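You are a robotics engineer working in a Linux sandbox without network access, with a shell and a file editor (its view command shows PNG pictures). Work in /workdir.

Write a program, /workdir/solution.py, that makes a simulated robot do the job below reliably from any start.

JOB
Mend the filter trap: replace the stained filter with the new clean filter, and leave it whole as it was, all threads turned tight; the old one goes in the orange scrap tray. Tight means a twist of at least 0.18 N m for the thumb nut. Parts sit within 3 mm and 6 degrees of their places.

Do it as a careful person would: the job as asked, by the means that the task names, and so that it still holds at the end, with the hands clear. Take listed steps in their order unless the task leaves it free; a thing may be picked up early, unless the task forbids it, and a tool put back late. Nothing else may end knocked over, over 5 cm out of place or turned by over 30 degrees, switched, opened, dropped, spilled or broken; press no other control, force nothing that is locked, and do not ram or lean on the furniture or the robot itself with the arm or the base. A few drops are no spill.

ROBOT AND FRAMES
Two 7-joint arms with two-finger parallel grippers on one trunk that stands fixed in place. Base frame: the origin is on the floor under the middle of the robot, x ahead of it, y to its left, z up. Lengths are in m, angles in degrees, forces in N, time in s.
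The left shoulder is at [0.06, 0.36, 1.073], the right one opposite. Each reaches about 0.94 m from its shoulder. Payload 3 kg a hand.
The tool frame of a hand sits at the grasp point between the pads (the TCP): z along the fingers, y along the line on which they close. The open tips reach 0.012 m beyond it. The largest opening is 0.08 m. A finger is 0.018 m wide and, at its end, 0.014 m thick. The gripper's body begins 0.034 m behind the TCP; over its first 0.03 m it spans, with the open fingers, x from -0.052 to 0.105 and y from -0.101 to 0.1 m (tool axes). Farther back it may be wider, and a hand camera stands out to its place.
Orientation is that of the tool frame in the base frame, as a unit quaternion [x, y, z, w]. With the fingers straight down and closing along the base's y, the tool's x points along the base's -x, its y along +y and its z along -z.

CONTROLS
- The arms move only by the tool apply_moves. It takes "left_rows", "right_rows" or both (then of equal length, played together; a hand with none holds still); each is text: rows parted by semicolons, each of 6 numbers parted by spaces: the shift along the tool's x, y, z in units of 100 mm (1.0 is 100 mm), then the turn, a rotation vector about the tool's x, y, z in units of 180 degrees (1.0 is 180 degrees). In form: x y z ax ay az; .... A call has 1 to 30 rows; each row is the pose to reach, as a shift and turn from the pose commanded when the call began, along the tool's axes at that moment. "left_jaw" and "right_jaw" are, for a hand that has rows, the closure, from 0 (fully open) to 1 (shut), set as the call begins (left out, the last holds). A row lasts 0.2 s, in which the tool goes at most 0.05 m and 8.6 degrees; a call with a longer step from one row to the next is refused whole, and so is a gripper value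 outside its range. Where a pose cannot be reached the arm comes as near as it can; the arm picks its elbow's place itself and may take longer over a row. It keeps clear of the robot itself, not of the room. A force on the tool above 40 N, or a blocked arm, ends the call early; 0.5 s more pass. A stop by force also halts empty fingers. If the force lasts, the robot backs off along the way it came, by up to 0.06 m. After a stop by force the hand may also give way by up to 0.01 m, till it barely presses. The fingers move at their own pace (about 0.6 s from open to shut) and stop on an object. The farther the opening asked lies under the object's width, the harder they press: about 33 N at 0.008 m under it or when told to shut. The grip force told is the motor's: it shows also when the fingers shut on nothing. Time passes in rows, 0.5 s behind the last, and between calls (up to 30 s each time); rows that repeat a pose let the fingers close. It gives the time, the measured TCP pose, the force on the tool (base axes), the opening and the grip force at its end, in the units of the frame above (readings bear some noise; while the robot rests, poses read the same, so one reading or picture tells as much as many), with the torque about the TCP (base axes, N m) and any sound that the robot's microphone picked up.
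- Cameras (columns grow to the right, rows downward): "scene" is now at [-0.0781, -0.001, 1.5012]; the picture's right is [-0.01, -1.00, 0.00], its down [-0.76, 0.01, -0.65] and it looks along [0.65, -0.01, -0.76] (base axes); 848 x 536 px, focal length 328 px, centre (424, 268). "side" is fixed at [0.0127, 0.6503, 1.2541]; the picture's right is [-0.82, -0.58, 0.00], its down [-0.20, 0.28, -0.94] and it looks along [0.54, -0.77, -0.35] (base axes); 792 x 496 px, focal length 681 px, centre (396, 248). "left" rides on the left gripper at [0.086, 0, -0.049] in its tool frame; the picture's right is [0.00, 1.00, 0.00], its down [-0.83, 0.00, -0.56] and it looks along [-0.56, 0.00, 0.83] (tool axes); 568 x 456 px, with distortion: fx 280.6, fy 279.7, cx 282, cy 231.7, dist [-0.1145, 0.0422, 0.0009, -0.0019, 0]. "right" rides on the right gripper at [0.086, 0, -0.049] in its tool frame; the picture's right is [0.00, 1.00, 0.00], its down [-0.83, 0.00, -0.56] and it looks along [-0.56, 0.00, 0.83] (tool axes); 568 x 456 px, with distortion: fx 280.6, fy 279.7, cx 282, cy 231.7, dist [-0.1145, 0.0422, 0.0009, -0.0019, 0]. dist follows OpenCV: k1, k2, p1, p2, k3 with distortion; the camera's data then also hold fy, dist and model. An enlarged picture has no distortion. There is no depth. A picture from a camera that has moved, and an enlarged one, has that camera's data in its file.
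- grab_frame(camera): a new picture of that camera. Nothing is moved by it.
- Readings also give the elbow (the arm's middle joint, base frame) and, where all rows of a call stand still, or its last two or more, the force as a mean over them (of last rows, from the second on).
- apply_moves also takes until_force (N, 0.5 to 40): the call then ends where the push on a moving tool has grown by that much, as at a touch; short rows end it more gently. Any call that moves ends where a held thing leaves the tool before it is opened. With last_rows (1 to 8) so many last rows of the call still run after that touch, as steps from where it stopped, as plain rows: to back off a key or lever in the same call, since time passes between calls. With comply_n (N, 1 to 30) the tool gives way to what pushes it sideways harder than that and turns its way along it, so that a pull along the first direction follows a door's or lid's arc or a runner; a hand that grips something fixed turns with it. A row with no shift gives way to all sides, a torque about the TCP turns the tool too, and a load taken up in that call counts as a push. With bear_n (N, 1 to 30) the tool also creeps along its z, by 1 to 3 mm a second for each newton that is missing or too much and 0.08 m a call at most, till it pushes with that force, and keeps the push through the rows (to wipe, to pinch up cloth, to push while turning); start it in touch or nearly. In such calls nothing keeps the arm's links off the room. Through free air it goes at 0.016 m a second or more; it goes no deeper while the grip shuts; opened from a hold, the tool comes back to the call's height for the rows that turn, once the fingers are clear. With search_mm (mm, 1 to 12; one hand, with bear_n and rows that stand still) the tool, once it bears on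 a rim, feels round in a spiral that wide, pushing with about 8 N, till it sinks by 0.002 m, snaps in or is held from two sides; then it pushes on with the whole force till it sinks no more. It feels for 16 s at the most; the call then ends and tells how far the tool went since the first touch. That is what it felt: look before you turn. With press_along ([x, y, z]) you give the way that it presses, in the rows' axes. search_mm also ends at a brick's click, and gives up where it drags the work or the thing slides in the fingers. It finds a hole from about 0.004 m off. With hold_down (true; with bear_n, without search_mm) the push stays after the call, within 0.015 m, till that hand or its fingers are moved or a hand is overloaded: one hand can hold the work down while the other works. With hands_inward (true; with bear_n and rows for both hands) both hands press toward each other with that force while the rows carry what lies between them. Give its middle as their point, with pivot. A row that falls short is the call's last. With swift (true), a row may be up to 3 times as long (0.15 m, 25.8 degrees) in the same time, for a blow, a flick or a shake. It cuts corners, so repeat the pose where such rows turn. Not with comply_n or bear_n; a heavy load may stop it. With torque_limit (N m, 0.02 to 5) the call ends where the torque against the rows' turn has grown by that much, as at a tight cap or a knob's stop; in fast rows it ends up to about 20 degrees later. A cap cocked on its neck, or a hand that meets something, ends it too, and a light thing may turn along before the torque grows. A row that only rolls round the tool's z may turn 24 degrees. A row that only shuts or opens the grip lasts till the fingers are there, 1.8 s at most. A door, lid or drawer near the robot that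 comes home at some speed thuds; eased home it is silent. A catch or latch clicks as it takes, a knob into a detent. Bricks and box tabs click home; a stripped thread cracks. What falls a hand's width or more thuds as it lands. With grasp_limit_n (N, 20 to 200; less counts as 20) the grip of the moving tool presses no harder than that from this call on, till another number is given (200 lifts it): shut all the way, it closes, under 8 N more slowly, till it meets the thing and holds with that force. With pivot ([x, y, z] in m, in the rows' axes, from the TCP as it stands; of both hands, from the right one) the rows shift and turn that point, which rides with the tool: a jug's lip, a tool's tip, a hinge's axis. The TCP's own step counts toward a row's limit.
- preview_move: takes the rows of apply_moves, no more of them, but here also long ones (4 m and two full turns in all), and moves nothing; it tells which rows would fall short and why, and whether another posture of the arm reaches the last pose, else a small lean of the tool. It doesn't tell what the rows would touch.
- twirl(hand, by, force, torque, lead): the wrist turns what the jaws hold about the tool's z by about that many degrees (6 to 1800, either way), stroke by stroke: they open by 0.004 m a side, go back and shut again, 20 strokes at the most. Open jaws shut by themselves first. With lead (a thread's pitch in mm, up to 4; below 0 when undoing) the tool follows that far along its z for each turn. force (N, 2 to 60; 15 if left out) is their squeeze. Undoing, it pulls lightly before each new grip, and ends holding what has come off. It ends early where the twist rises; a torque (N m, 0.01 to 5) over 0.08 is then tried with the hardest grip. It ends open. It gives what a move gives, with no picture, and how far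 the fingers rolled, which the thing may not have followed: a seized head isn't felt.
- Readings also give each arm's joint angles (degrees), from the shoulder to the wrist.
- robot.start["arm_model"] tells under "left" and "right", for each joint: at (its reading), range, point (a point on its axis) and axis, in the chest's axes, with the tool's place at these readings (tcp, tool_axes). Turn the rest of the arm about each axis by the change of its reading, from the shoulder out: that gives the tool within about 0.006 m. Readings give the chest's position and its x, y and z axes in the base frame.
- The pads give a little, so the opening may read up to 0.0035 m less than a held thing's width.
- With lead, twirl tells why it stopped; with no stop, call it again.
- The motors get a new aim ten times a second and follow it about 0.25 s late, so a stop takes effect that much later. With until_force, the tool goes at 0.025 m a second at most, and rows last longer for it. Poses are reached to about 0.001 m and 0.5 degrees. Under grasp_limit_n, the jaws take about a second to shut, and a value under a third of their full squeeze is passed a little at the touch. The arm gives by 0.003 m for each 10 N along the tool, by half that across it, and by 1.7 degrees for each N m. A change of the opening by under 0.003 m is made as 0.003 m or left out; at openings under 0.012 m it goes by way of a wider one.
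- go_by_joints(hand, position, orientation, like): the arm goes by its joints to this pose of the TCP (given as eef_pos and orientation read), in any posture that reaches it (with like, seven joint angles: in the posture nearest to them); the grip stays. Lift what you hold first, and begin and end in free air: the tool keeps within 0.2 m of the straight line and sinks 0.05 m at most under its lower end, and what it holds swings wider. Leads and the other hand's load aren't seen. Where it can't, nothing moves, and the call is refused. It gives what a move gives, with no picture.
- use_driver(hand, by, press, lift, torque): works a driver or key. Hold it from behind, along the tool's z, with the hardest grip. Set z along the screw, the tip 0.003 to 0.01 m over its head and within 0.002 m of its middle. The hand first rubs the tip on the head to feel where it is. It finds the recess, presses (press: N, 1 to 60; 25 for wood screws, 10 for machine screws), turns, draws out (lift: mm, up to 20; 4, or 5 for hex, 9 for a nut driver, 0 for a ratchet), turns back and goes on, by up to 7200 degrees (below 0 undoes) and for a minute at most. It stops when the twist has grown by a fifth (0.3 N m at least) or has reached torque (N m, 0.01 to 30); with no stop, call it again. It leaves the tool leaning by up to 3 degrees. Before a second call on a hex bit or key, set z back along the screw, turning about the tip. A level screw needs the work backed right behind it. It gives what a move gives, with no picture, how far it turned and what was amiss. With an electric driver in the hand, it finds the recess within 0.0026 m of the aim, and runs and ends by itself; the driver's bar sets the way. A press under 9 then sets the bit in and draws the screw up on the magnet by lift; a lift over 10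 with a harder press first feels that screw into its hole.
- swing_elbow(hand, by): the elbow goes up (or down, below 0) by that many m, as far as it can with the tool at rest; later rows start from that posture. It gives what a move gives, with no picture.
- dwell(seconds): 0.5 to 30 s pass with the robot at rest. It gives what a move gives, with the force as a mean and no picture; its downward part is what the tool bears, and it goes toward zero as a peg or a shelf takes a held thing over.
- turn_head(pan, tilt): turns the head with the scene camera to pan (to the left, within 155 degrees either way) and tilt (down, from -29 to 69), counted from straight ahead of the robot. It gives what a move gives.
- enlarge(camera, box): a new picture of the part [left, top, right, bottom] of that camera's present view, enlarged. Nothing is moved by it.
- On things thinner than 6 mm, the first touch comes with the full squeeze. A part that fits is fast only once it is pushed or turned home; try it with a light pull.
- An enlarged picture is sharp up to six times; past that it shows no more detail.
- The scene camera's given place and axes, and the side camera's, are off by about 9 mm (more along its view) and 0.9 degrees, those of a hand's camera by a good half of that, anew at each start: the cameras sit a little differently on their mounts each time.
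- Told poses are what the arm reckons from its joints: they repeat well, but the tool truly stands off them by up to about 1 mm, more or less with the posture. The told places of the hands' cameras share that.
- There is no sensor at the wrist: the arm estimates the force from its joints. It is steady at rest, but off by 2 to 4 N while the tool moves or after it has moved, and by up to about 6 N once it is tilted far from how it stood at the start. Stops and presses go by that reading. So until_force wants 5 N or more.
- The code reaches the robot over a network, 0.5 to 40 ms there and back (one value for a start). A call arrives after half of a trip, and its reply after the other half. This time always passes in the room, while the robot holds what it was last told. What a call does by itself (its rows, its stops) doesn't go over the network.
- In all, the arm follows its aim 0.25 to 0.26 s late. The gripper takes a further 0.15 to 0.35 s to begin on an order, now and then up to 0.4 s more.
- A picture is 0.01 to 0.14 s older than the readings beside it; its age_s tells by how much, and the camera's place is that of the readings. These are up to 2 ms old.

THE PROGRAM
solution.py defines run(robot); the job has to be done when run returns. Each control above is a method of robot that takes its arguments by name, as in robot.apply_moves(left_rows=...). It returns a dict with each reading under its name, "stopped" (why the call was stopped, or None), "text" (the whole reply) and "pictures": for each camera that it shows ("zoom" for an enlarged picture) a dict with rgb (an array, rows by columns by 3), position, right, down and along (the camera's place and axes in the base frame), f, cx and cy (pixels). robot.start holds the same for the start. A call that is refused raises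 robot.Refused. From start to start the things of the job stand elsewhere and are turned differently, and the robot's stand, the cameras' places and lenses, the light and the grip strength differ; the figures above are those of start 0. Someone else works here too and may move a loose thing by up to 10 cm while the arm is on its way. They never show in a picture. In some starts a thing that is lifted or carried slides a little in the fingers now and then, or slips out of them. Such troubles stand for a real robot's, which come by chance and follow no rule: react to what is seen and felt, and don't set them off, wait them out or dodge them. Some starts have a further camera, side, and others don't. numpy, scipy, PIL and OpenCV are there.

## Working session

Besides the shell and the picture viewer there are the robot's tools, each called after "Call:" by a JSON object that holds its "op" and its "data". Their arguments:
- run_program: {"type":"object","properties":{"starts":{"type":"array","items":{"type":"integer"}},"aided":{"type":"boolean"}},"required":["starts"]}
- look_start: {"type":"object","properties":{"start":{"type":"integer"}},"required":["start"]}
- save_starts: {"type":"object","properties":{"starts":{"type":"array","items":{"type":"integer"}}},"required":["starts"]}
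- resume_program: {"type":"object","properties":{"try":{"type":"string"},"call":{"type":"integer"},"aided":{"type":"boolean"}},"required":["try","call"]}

Start 0 reads:
t: 0.0
left_eef_pos: [0.5283, 0.283, 1.0909]
left_orientation: [0.0, 1.0, 0.0, 0.0]
left_ft_force: [0.0, 0.0, 0.0]
left_wrist_torque: [0.0, 0.0, 0.0]
left_opening: 0.08
left_finger_force: 0.1
left_joint angles: [2.8, -13.4, 6.2, 130.5, 1.6, 62.9, 8.0]
left_elbow: [0.066, 0.351, 1.399]
right_eef_pos: [0.6356, -0.2525, 1.1242]
right_orientation: [0.0, 1.0, 0.0, 0.001]
right_ft_force: [0.0, 0.0, 0.0]
right_wrist_torque: [0.0, 0.0, 0.0]
right_opening: 0.08
right_finger_force: 0.0
right_joint angles: [5.8, 4.7, 5.0, 104.8, -0.5, 70.5, 10.9]
right_elbow: [0.166, -0.3418, 1.381]
chest position: [-0.0, 0.0001, 1.073]
chest axes: [[1.0, -0.0002, 0.0], [0.0002, 1.0, 0.0], [0.0, 0.0, 1.0]]
head pan, tilt: [-0.7, 49.4]
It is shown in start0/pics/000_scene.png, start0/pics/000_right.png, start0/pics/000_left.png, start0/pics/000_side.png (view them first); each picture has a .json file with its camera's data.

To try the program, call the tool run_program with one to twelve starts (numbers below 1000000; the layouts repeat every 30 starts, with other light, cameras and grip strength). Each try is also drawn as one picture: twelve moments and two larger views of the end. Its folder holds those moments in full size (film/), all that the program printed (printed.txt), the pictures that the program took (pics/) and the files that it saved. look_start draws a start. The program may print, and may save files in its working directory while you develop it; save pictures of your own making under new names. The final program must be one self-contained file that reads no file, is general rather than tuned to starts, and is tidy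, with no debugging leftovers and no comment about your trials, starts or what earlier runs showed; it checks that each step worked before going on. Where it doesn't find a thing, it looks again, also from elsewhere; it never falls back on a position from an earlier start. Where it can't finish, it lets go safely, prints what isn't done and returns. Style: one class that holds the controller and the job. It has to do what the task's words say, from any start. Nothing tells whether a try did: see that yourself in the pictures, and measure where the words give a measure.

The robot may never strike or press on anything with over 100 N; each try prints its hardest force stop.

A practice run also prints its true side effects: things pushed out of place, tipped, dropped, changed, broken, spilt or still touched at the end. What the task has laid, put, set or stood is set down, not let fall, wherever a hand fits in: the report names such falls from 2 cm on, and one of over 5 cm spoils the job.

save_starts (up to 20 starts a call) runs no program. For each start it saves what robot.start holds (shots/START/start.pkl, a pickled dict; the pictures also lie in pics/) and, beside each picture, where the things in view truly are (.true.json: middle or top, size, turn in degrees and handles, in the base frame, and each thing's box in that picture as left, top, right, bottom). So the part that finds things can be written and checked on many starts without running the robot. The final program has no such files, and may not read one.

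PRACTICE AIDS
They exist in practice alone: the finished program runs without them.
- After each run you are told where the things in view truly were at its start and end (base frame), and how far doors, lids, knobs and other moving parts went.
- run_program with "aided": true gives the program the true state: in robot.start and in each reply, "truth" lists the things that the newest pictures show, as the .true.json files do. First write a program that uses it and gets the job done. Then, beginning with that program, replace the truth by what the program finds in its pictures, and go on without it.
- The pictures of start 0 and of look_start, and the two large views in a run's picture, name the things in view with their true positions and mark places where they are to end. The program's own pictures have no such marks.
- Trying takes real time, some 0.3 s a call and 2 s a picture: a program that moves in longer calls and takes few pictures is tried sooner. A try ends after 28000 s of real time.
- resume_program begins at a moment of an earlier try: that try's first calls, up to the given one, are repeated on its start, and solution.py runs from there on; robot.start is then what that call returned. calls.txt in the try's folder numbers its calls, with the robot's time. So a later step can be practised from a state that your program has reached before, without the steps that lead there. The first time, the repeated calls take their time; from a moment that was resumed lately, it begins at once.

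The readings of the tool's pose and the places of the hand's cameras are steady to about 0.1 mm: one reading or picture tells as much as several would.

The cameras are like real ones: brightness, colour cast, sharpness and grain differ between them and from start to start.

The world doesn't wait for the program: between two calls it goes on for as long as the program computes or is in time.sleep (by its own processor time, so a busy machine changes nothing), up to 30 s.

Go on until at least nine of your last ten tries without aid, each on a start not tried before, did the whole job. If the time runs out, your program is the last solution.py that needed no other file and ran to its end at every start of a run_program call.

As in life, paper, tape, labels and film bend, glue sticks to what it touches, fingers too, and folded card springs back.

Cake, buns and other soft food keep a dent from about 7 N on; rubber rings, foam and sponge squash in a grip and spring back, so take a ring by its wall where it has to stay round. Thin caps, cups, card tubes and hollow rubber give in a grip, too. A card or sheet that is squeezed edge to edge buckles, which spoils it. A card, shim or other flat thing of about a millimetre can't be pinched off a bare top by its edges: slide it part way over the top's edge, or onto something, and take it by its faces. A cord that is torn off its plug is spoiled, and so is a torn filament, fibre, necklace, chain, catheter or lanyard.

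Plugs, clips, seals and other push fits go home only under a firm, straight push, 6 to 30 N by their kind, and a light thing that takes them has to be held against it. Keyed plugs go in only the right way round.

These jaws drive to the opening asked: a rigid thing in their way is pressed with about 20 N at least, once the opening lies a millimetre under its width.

```bash
cd /workdir; ls -laR . | head -50; for f in start0/pics/*.json; do echo $f; cat $f; echo; done; nproc; free -g; python3 -c "import cv2, scipy, numpy; print(cv2.__version__, scipy.__version__, numpy.__version__)"
```

```text
.:
total 16
drwxr-xr-x  4 agent agent 4096 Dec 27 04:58 .
drwxr-xr-x 22 root  root  4096 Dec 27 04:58 ..
drwxr-xr-x  2 agent agent 4096 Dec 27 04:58 pics
drwxr-xr-x  3 agent agent 4096 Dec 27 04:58 start0

./pics:
total 8
drwxr-xr-x 2 agent agent 4096 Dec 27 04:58 .
drwxr-xr-x 4 agent agent 4096 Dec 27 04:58 ..

./start0:
total 12
drwxr-xr-x 3 agent agent 4096 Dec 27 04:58 .
drwxr-xr-x 4 agent agent 4096 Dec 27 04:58 ..
drwxr-xr-x 2 agent agent 4096 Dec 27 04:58 pics

./start0/pics:
total 1744
drwxr-xr-x 2 agent agent   4096 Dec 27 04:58 .
drwxr-xr-x 3 agent agent   4096 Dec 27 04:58 ..
-rw-r--r-- 1 agent agent    269 Jan  1  1970 000_left.json
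-rw-r--r-- 1 agent agent 347659 Jan  1  1970 000_left.png
-rw-r--r-- 1 agent agent    274 Jan  1  1970 000_right.json
-rw-r--r-- 1 agent agent 309786 Jan  1  1970 000_right.png
-rw-r--r-- 1 agent agent    199 Jan  1  1970 000_scene.json
-rw-r--r-- 1 agent agent 529684 Jan  1  1970 000_scene.png
-rw-r--r-- 1 agent agent    198 Jan  1  1970 000_side.json
-rw-r--r-- 1 agent agent 566341 Jan  1  1970 000_side.png
start0/pics/000_left.json
{"position": [0.4418, 0.2835, 1.1392], "right": [-0.0007, 1.0, 0.0011], "down": [0.827, 0.0, 0.5622], "along": [0.5622, 0.0013, -0.827], "f": 280.6, "cx": 282.0, "cy": 231.7, "fy": 279.7, "dist": [-0.1145, 0.0422, 0.0009, -0.0019, 0], "model": "radial", "age_s": 0.045}
start0/pics/000_right.json
{"position": [0.5495, -0.2525, 1.1735], "right": [-0.0013, 1.0, 0.0012], "down": [0.8264, 0.0004, 0.5631], "along": [0.563, 0.0018, -0.8264], "f": 280.6, "cx": 282.0, "cy": 231.7, "fy": 279.7, "dist": [-0.1145, 0.0422, 0.0009, -0.0019, 0], "model": "radial", "age_s": 0.034}
start0/pics/000_scene.json
{"position": [-0.0781, -0.001, 1.5012], "right": [-0.0118, -0.9999, 0.0], "down": [-0.7596, 0.009, -0.6503], "along": [0.6502, -0.0077, -0.7597], "f": 327.7, "cx": 424.0, "cy": 268.0, "age_s": 0.032}
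start0/pics/000_side.json
{"position": [0.0127, 0.6503, 1.2541], "right": [-0.8171, -0.5765, 0.0], "down": [-0.1997, 0.2831, -0.9381], "along": [0.5408, -0.7665, -0.3465], "f": 681.4, "cx": 396.0, "cy": 248.0, "age_s": 0.08}
2
               total        used        free      shared  buff/cache   available
Mem:               3           0           3           0           0           3
Swap:              0           0           0
4.12.0 1.16.1 2.3.5
```

View /workdir/start0/pics/000_scene.png

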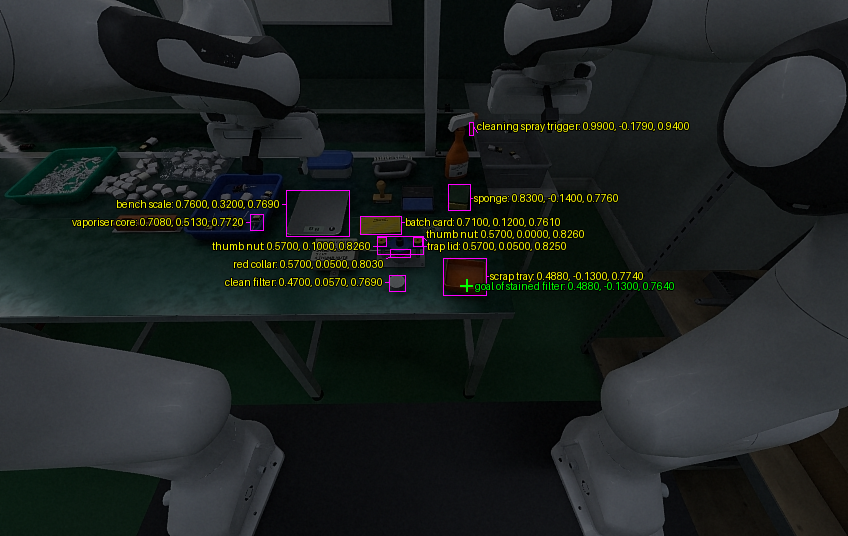

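View /workdir/start0/pics/000_right.png

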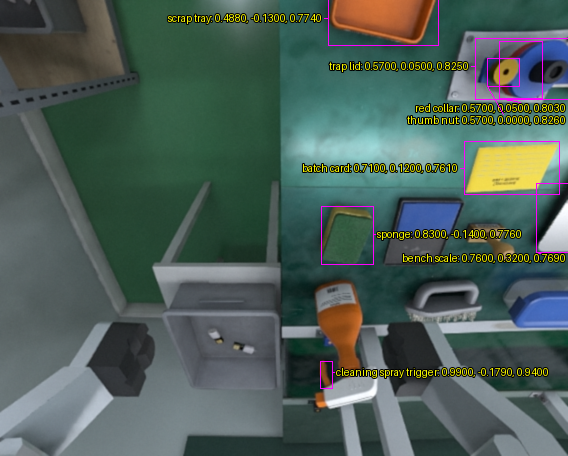

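View /workdir/start0/pics/000_left.png

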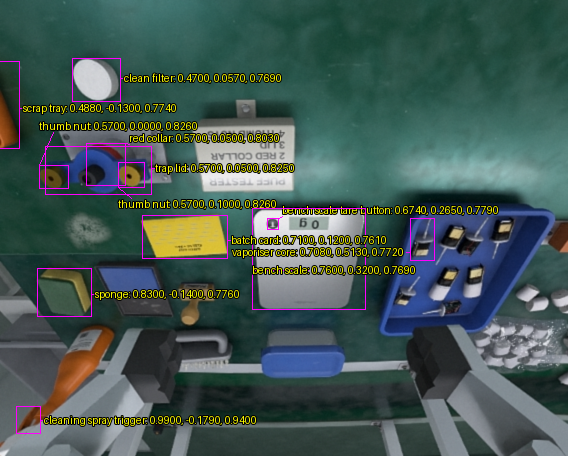

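View /workdir/start0/pics/000_side.png

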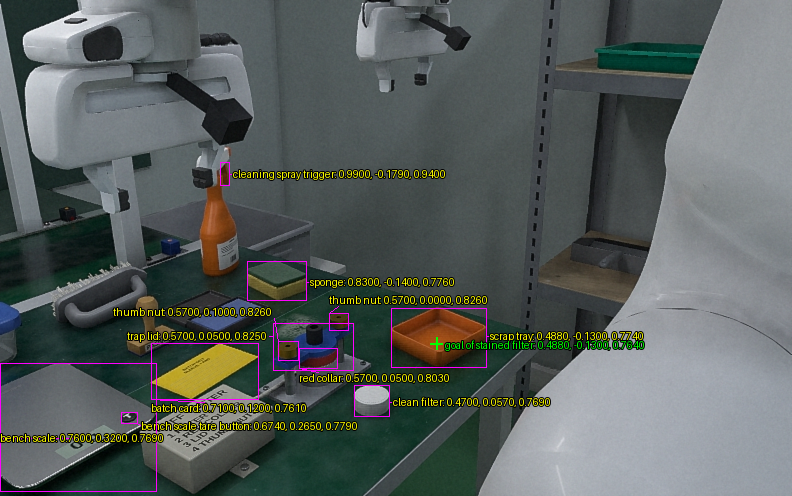

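Call:
{"op": "save_starts", "data": {"starts": [0,1,2,3,4,5,6,7,8,9,10,11,12,13,14,15,16,17,18,19]}}

```text
shots/0: start.pkl, pics/000_scene.true.json, pics/000_right.true.json, pics/000_left.true.json, pics/000_side.true.json
shots/1: start.pkl, pics/000_scene.true.json, pics/000_right.true.json, pics/000_left.true.json, pics/000_side.true.json
shots/2: start.pkl, pics/000_scene.true.json, pics/000_right.true.json, pics/000_left.true.json, pics/000_side.true.json
shots/3: start.pkl, pics/000_scene.true.json, pics/000_right.true.json, pics/000_left.true.json, pics/000_side.true.json
shots/4: start.pkl, pics/000_scene.true.json, pics/000_right.true.json, pics/000_left.true.json, pics/000_side.true.json
shots/5: start.pkl, pics/000_scene.true.json, pics/000_right.true.json, pics/000_left.true.json, pics/000_side.true.json
shots/6: start.pkl, pics/000_scene.true.json, pics/000_right.true.json, pics/000_left.true.json, pics/000_side.true.json
shots/7: start.pkl, pics/000_scene.true.json, pics/000_right.true.json, pics/000_left.true.json, pics/000_side.true.json
shots/8: start.pkl, pics/000_scene.true.json, pics/000_right.true.json, pics/000_left.true.json, pics/000_side.true.json
shots/9: start.pkl, pics/000_scene.true.json, pics/000_right.true.json, pics/000_left.true.json, pics/000_side.true.json
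shots/10: start.pkl, pics/000_scene.true.json, pics/000_right.true.json, pics/000_left.true.json, pics/000_side.true.json
shots/11: start.pkl, pics/000_scene.true.json, pics/000_right.true.json, pics/000_left.true.json, pics/000_side.true.json
shots/12: start.pkl, pics/000_scene.true.json, pics/000_right.true.json, pics/000_left.true.json, pics/000_side.true.json
shots/13: start.pkl, pics/000_scene.true.json, pics/000_right.true.json, pics/000_left.true.json, pics/000_side.true.json
shots/14: start.pkl, pics/000_scene.true.json, pics/000_right.true.json, pics/000_left.true.json, pics/000_side.true.json
shots/15: start.pkl, pics/000_scene.true.json, pics/000_right.true.json, pics/000_left.true.json, pics/000_side.true.json
shots/16: start.pkl, pics/000_scene.true.json, pics/000_right.true.json, pics/000_left.true.json, pics/000_side.true.json
shots/17: start.pkl, pics/000_scene.true.json, pics/000_right.true.json, pics/000_left.true.json, pics/000_side.true.json
shots/18: start.pkl, pics/000_scene.true.json, pics/000_right.true.json, pics/000_left.true.json, pics/000_side.true.json
shots/19: start.pkl, pics/000_scene.true.json, pics/000_right.true.json, pics/000_left.true.json, pics/000_side.true.json
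```

```bash
cd /workdir; ls -R shots/0; cat shots/0/pics/000_scene.true.json; echo; cat shots/0/pics/000_left.true.json; python3 -c "
import pickle
d=pickle.load(open('shots/0/start.pkl','rb'))
for k,v in d.items():
    if k=='pictures':
        for c,p in v.items(): print(c,{a:(b.shape if hasattr(b,'shape') else b) for a,b in p.items()})
    else: print(k,repr(v))
"
```

```text
shots/0:
pics
start.pkl

shots/0/pics:
000_left.json
000_left.png
000_left.true.json
000_right.json
000_right.png
000_right.true.json
000_scene.json
000_scene.png
000_scene.true.json
000_side.json
000_side.png
000_side.true.json
{"time_s": 0.0, "things": [{"name": "clean filter", "centre": [0.47, 0.057, 0.769], "size": [0.044, 0.044, 0.018], "yaw": -167.0, "tilt": 0, "foot_top_z": [0.76, 0.778], "box": [389, 275, 405, 291]}, {"name": "red collar", "centre": [0.57, 0.05, 0.803], "size": [0.058, 0.058, 0.014], "yaw": -90.0, "tilt": 0, "foot_top_z": [0.796, 0.81], "box": [390, 249, 410, 257]}, {"name": "trap lid", "centre": [0.57, 0.05, 0.825], "size": [0.128, 0.058, 0.03], "yaw": -90.0, "tilt": 0, "foot_top_z": [0.81, 0.84], "box": [377, 236, 423, 254]}, {"name": "thumb nut", "centre": [0.57, 0.1, 0.826], "size": [0.026, 0.026, 0.016], "yaw": -90.0, "tilt": 0, "foot_top_z": [0.818, 0.834], "box": [377, 237, 386, 246]}, {"name": "thumb nut", "centre": [0.57, 0.0, 0.826], "size": [0.026, 0.026, 0.016], "yaw": -90.0, "tilt": 0, "foot_top_z": [0.818, 0.834], "box": [413, 237, 422, 246]}, {"name": "orange scrap tray", "top": [0.488, -0.13, 0.764], "size": [0.104, 0.094], "yaw": 81.0}, {"name": "bench scale tare button", "centre": [0.674, 0.265, 0.779], "handles": [[0.674, 0.265, 0.781]], "moves": "slides", "axis": [0.0, 0.0, -1.0], "now": -0.0, "shut_open": [0.0, 0.002]}, {"name": "bench scale", "centre":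 [0.76, 0.32, 0.769], "size": [0.17, 0.22, 0.018], "yaw": -90.0, "tilt": 0, "foot_top_z": [0.76, 0.778], "box": [286, 190, 349, 236]}, {"name": "scrap tray", "centre": [0.488, -0.13, 0.774], "size": [0.11, 0.1, 0.028], "yaw": 81.0, "tilt": 0, "foot_top_z": [0.76, 0.788], "box": [443, 258, 486, 295]}, {"name": "cleaning spray trigger", "centre": [0.99, -0.179, 0.94], "handles": [[0.993, -0.185, 0.935]], "moves": "turns", "axis": [0.94, 0.34, 0.0], "pivot": [0.989, -0.175, 0.963], "now": -0.0, "shut_open": [0.0, 20.0], "box": [469, 122, 473, 135]}, {"name": "batch card", "centre": [0.71, 0.12, 0.761], "size": [0.127, 0.076, 0.002], "yaw": -86.0, "tilt": 0, "foot_top_z": [0.759, 0.763], "box": [360, 216, 401, 234]}, {"name": "sponge", "centre": [0.83, -0.14, 0.776], "corners": [[0.879, -0.118, 0.777], [0.791, -0.103, 0.763], [0.781, -0.162, 0.777], [0.869, -0.177, 0.789]], "top_z": 0.792, "box": [448, 184, 470, 210]}, {"name": "vaporiser core", "centre": [0.708, 0.513, 0.772], "size": [0.032, 0.018, 0.081], "yaw": -86.0, "tilt": 86, "foot_top_z": [0.76, 0.784], "box": [250, 214, 263, 230]}]}
{"time_s": 0.0, "things": [{"name": "clean filter", "centre": [0.47, 0.057, 0.769], "size": [0.044, 0.044, 0.018], "yaw": -167.0, "tilt": 0, "foot_top_z": [0.76, 0.778], "box": [72, 58, 120, 101]}, {"name": "red collar", "centre": [0.57, 0.05, 0.803], "size": [0.058, 0.058, 0.014], "yaw": -90.0, "tilt": 0, "foot_top_z": [0.796, 0.81], "box": [86, 143, 125, 185]}, {"name": "trap lid", "centre": [0.57, 0.05, 0.825], "size": [0.128, 0.058, 0.03], "yaw": -90.0, "tilt": 0, "foot_top_z": [0.81, 0.84], "box": [45, 146, 151, 194]}, {"name": "thumb nut", "centre": [0.57, 0.1, 0.826], "size": [0.026, 0.026, 0.016], "yaw": -90.0, "tilt": 0, "foot_top_z": [0.818, 0.834], "box": [118, 162, 144, 187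]}, {"name": "thumb nut", "centre": [0.57, 0.0, 0.826], "size": [0.026, 0.026, 0.016], "yaw": -90.0, "tilt": 0, "foot_top_z": [0.818, 0.834], "box": [39, 165, 68, 188]}, {"name": "orange scrap tray", "top": [0.488, -0.13, 0.764], "size": [0.104, 0.094], "yaw": 81.0}, {"name": "bench scale tare button", "centre": [0.674, 0.265, 0.779], "handles": [[0.674, 0.265, 0.781]], "moves": "slides", "axis": [0.0, 0.0, -1.0], "now": -0.0, "shut_open": [0.0, 0.002], "box": [267, 218, 278, 229]}, {"name": "bench scale", "centre": [0.76, 0.32, 0.769], "size": [0.17, 0.22, 0.018], "yaw": -90.0, "tilt": 0, "foot_top_z": [0.76, 0.778], "box": [252, 208, 365, 309]}, {"name": "scrap tray", "centre": [0.488, -0.13, 0.774], "size": [0.11, 0.1, 0.028], "yaw": 81.0, "tilt": 0, "foot_top_z": [0.76, 0.788], "box": [-17, 61, 19, 148]}, {"name": "cleaning spray trigger", "centre": [0.99, -0.179, 0.94], "handles": [[0.993, -0.185, 0.935]], "moves": "turns", "axis": [0.94, 0.34, 0.0], "pivot": [0.989, -0.175, 0.963], "now": -0.0, "shut_open": [0.0, 20.0], "box": [16, 406, 40, 433]}, {"name": "batch card", "centre": [0.71, 0.12, 0.761], "size": [0.127, 0.076, 0.002], "yaw": -86.0, "tilt": 0, "foot_top_z": [0.759, 0.763], "box": [142, 215, 227, 258]}, {"name": "sponge", "centre": [0.83, -0.14, 0.776], "corners": [[0.879, -0.118, 0.777], [0.791, -0.103, 0.763], [0.781, -0.162, 0.777], [0.869, -0.177, 0.789]], "top_z": 0.792, "box": [37, 268, 91, 316]}, {"name": "vaporiser core", "centre": [0.708, 0.513, 0.772], "size": [0.032, 0.018, 0.081], "yaw": -86.0, "tilt": 86, "foot_top_z": [0.76, 0.784], "box": [410, 218, 434, 260]}]}stopped None
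text 't: 0.0\nleft_eef_pos: [0.5283, 0.283, 1.0909]\nleft_orientation: [0.0, 1.0, 0.0, 0.0]\nleft_ft_force: [0.0, 0.0, 0.0]\nleft_wrist_torque: [0.0, 0.0, 0.0]\nleft_opening: 0.08\nleft_finger_force: 0.1\nleft_joint angles: [2.8, -13.4, 6.2, 130.5, 1.6, 62.9, 8.0]\nleft_elbow: [0.066, 0.351, 1.399]\nright_eef_pos: [0.6356, -0.2525, 1.1242]\nright_orientation: [0.0, 1.0, 0.0, 0.001]\nright_ft_force: [0.0, 0.0, 0.0]\nright_wrist_torque: [0.0, 0.0, 0.0]\nright_opening: 0.08\nright_finger_force: 0.0\nright_joint angles: [5.8, 4.7, 5.0, 104.8, -0.5, 70.5, 10.9]\nright_elbow: [0.166, -0.3418, 1.381]\nchest position: [-0.0, 0.0001, 1.073]\nchest axes: [[1.0, -0.0002, 0.0], [0.0002, 1.0, 0.0], [0.0, 0.0, 1.0]]\nhead pan, tilt: [-0.7, 49.4]'
t 0.0
left_eef_pos [0.5283, 0.283, 1.0909]
left_orientation [0.0, 1.0, 0.0, 0.0]
left_ft_force [0.0, 0.0, 0.0]
left_wrist_torque [0.0, 0.0, 0.0]
left_opening 0.08
left_finger_force 0.1
left_joint angles [2.8, -13.4, 6.2, 130.5, 1.6, 62.9, 8.0]
left_elbow [0.066, 0.351, 1.399]
right_eef_pos [0.6356, -0.2525, 1.1242]
right_orientation [0.0, 1.0, 0.0, 0.001]
right_ft_force [0.0, 0.0, 0.0]
right_wrist_torque [0.0, 0.0, 0.0]
right_opening 0.08
right_finger_force 0.0
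right_joint angles [5.8, 4.7, 5.0, 104.8, -0.5, 70.5, 10.9]
right_elbow [0.166, -0.3418, 1.381]
chest position [-0.0, 0.0001, 1.073]
chest axes [[1.0, -0.0002, 0.0], [0.0002, 1.0, 0.0], [0.0, 0.0, 1.0]]
head pan, tilt [-0.7, 49.4]
scene {'position': (3,), 'right': (3,), 'down': (3,), 'along': (3,), 'f': 327.7, 'cx': 424.0, 'cy': 268.0, 'age_s': 0.032, 'rgb': (536, 848, 3)}
right {'position': (3,), 'right': (3,), 'down': (3,), 'along': (3,), 'f': 280.6, 'cx': 282.0, 'cy': 231.7, 'fy': 279.7, 'dist': (5,), 'model': 'radial', 'age_s': 0.034, 'rgb': (456, 568, 3)}
left {'position': (3,), 'right': (3,), 'down': (3,), 'along': (3,), 'f': 280.6, 'cx': 282.0, 'cy': 231.7, 'fy': 279.7, 'dist': (5,), 'model': 'radial', 'age_s': 0.045, 'rgb': (456, 568, 3)}
side {'position': (3,), 'right': (3,), 'down': (3,), 'along': (3,), 'f': 681.4, 'cx': 396.0, 'cy': 248.0, 'age_s': 0.08, 'rgb': (496, 792, 3)}
arm_model {'left': {'at': [2.78, -13.44, 6.17, 130.46, 1.62, 62.91, 8.03], 'range': [[-164.0, 164.0], [-99.0, 99.0], [-164.0, 164.0], [6.0, 174.0], [-164.0, 164.0], [-33.0, 179.0], [-209.0, 119.0]], 'point': [[0.06, 0.36, 0.0], [0.06, 0.36, 0.0], [-0.0134, 0.3636, 0.3073], [0.0659, 0.3508, 0.3264], [0.4413, 0.2954, 0.225], [0.4413, 0.2954, 0.225], [0.5284, 0.2831, 0.118]], 'axis': [[0.0, 0.0, -1.0], [0.0485, 0.9988, 0.0], [0.2322, -0.0113, -0.9726], [0.1526, 0.988, 0.025], [-0.8815, 0.1246, 0.4554], [0.1399, 0.9902, -0.0002], [-0.0001, 0.0002, 1.0]], 'slides': [False, False, False, False, False, False, False], 'tcp': [0.5284, 0.2831, 0.018], 'tool_axes': [[-1.0, 0.0002, -0.0001], [0.0002, 1.0, -0.0002], [0.0001, -0.0002, -1.0]]}, 'right': {'at': [5.77, 4.68, 5.0, 104.81, -0.45, 70.48, 10.87], 'range': [[-164.0, 164.0], [-99.0, 99.0], [-164.0, 164.0], [6.0, 174.0], [-164.0, 164.0], [-33.0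, 179.0], [-209.0, 119.0]], 'point': [[0.06, -0.36, 0.0], [0.06, -0.36, 0.0], [0.0856, -0.3574, 0.3149], [0.1664, -0.342, 0.3082], [0.5491, -0.269, 0.258], [0.5491, -0.269, 0.258], [0.6356, -0.2524, 0.1511]], 'axis': [[0.0, 0.0, 1.0], [-0.1006, 0.9949, 0.0], [0.0812, 0.0082, 0.9967], [-0.1866, 0.9824, 0.0071], [0.9258, 0.1782, -0.3334], [-0.1892, 0.9819, -0.0003], [0.0009, -0.0002, -1.0]], 'slides': [False, False, False, False, False, False, False], 'tcp': [0.6356, -0.2524, 0.0511], 'tool_axes': [[-1.0, -0.0006, -0.0009], [-0.0006, 1.0, -0.0002], [0.0009, -0.0002, -1.0]]}}
```

Call:
{"op": "save_starts", "data": {"starts": [20,21,22,23,24,25,26,27,28,29]}}

```text
shots/20: start.pkl, pics/000_scene.true.json, pics/000_right.true.json, pics/000_left.true.json, pics/000_side.true.json
shots/21: start.pkl, pics/000_scene.true.json, pics/000_right.true.json, pics/000_left.true.json, pics/000_side.true.json
shots/22: start.pkl, pics/000_scene.true.json, pics/000_right.true.json, pics/000_left.true.json, pics/000_side.true.json
shots/23: start.pkl, pics/000_scene.true.json, pics/000_right.true.json, pics/000_left.true.json, pics/000_side.true.json
shots/24: start.pkl, pics/000_scene.true.json, pics/000_right.true.json, pics/000_left.true.json, pics/000_side.true.json
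shots/25: start.pkl, pics/000_scene.true.json, pics/000_right.true.json, pics/000_left.true.json, pics/000_side.true.json
shots/26: start.pkl, pics/000_scene.true.json, pics/000_right.true.json, pics/000_left.true.json, pics/000_side.true.json
shots/27: start.pkl, pics/000_scene.true.json, pics/000_right.true.json, pics/000_left.true.json, pics/000_side.true.json
shots/28: start.pkl, pics/000_scene.true.json, pics/000_right.true.json, pics/000_left.true.json, pics/000_side.true.json
shots/29: start.pkl, pics/000_scene.true.json, pics/000_right.true.json, pics/000_left.true.json, pics/000_side.true.json
```

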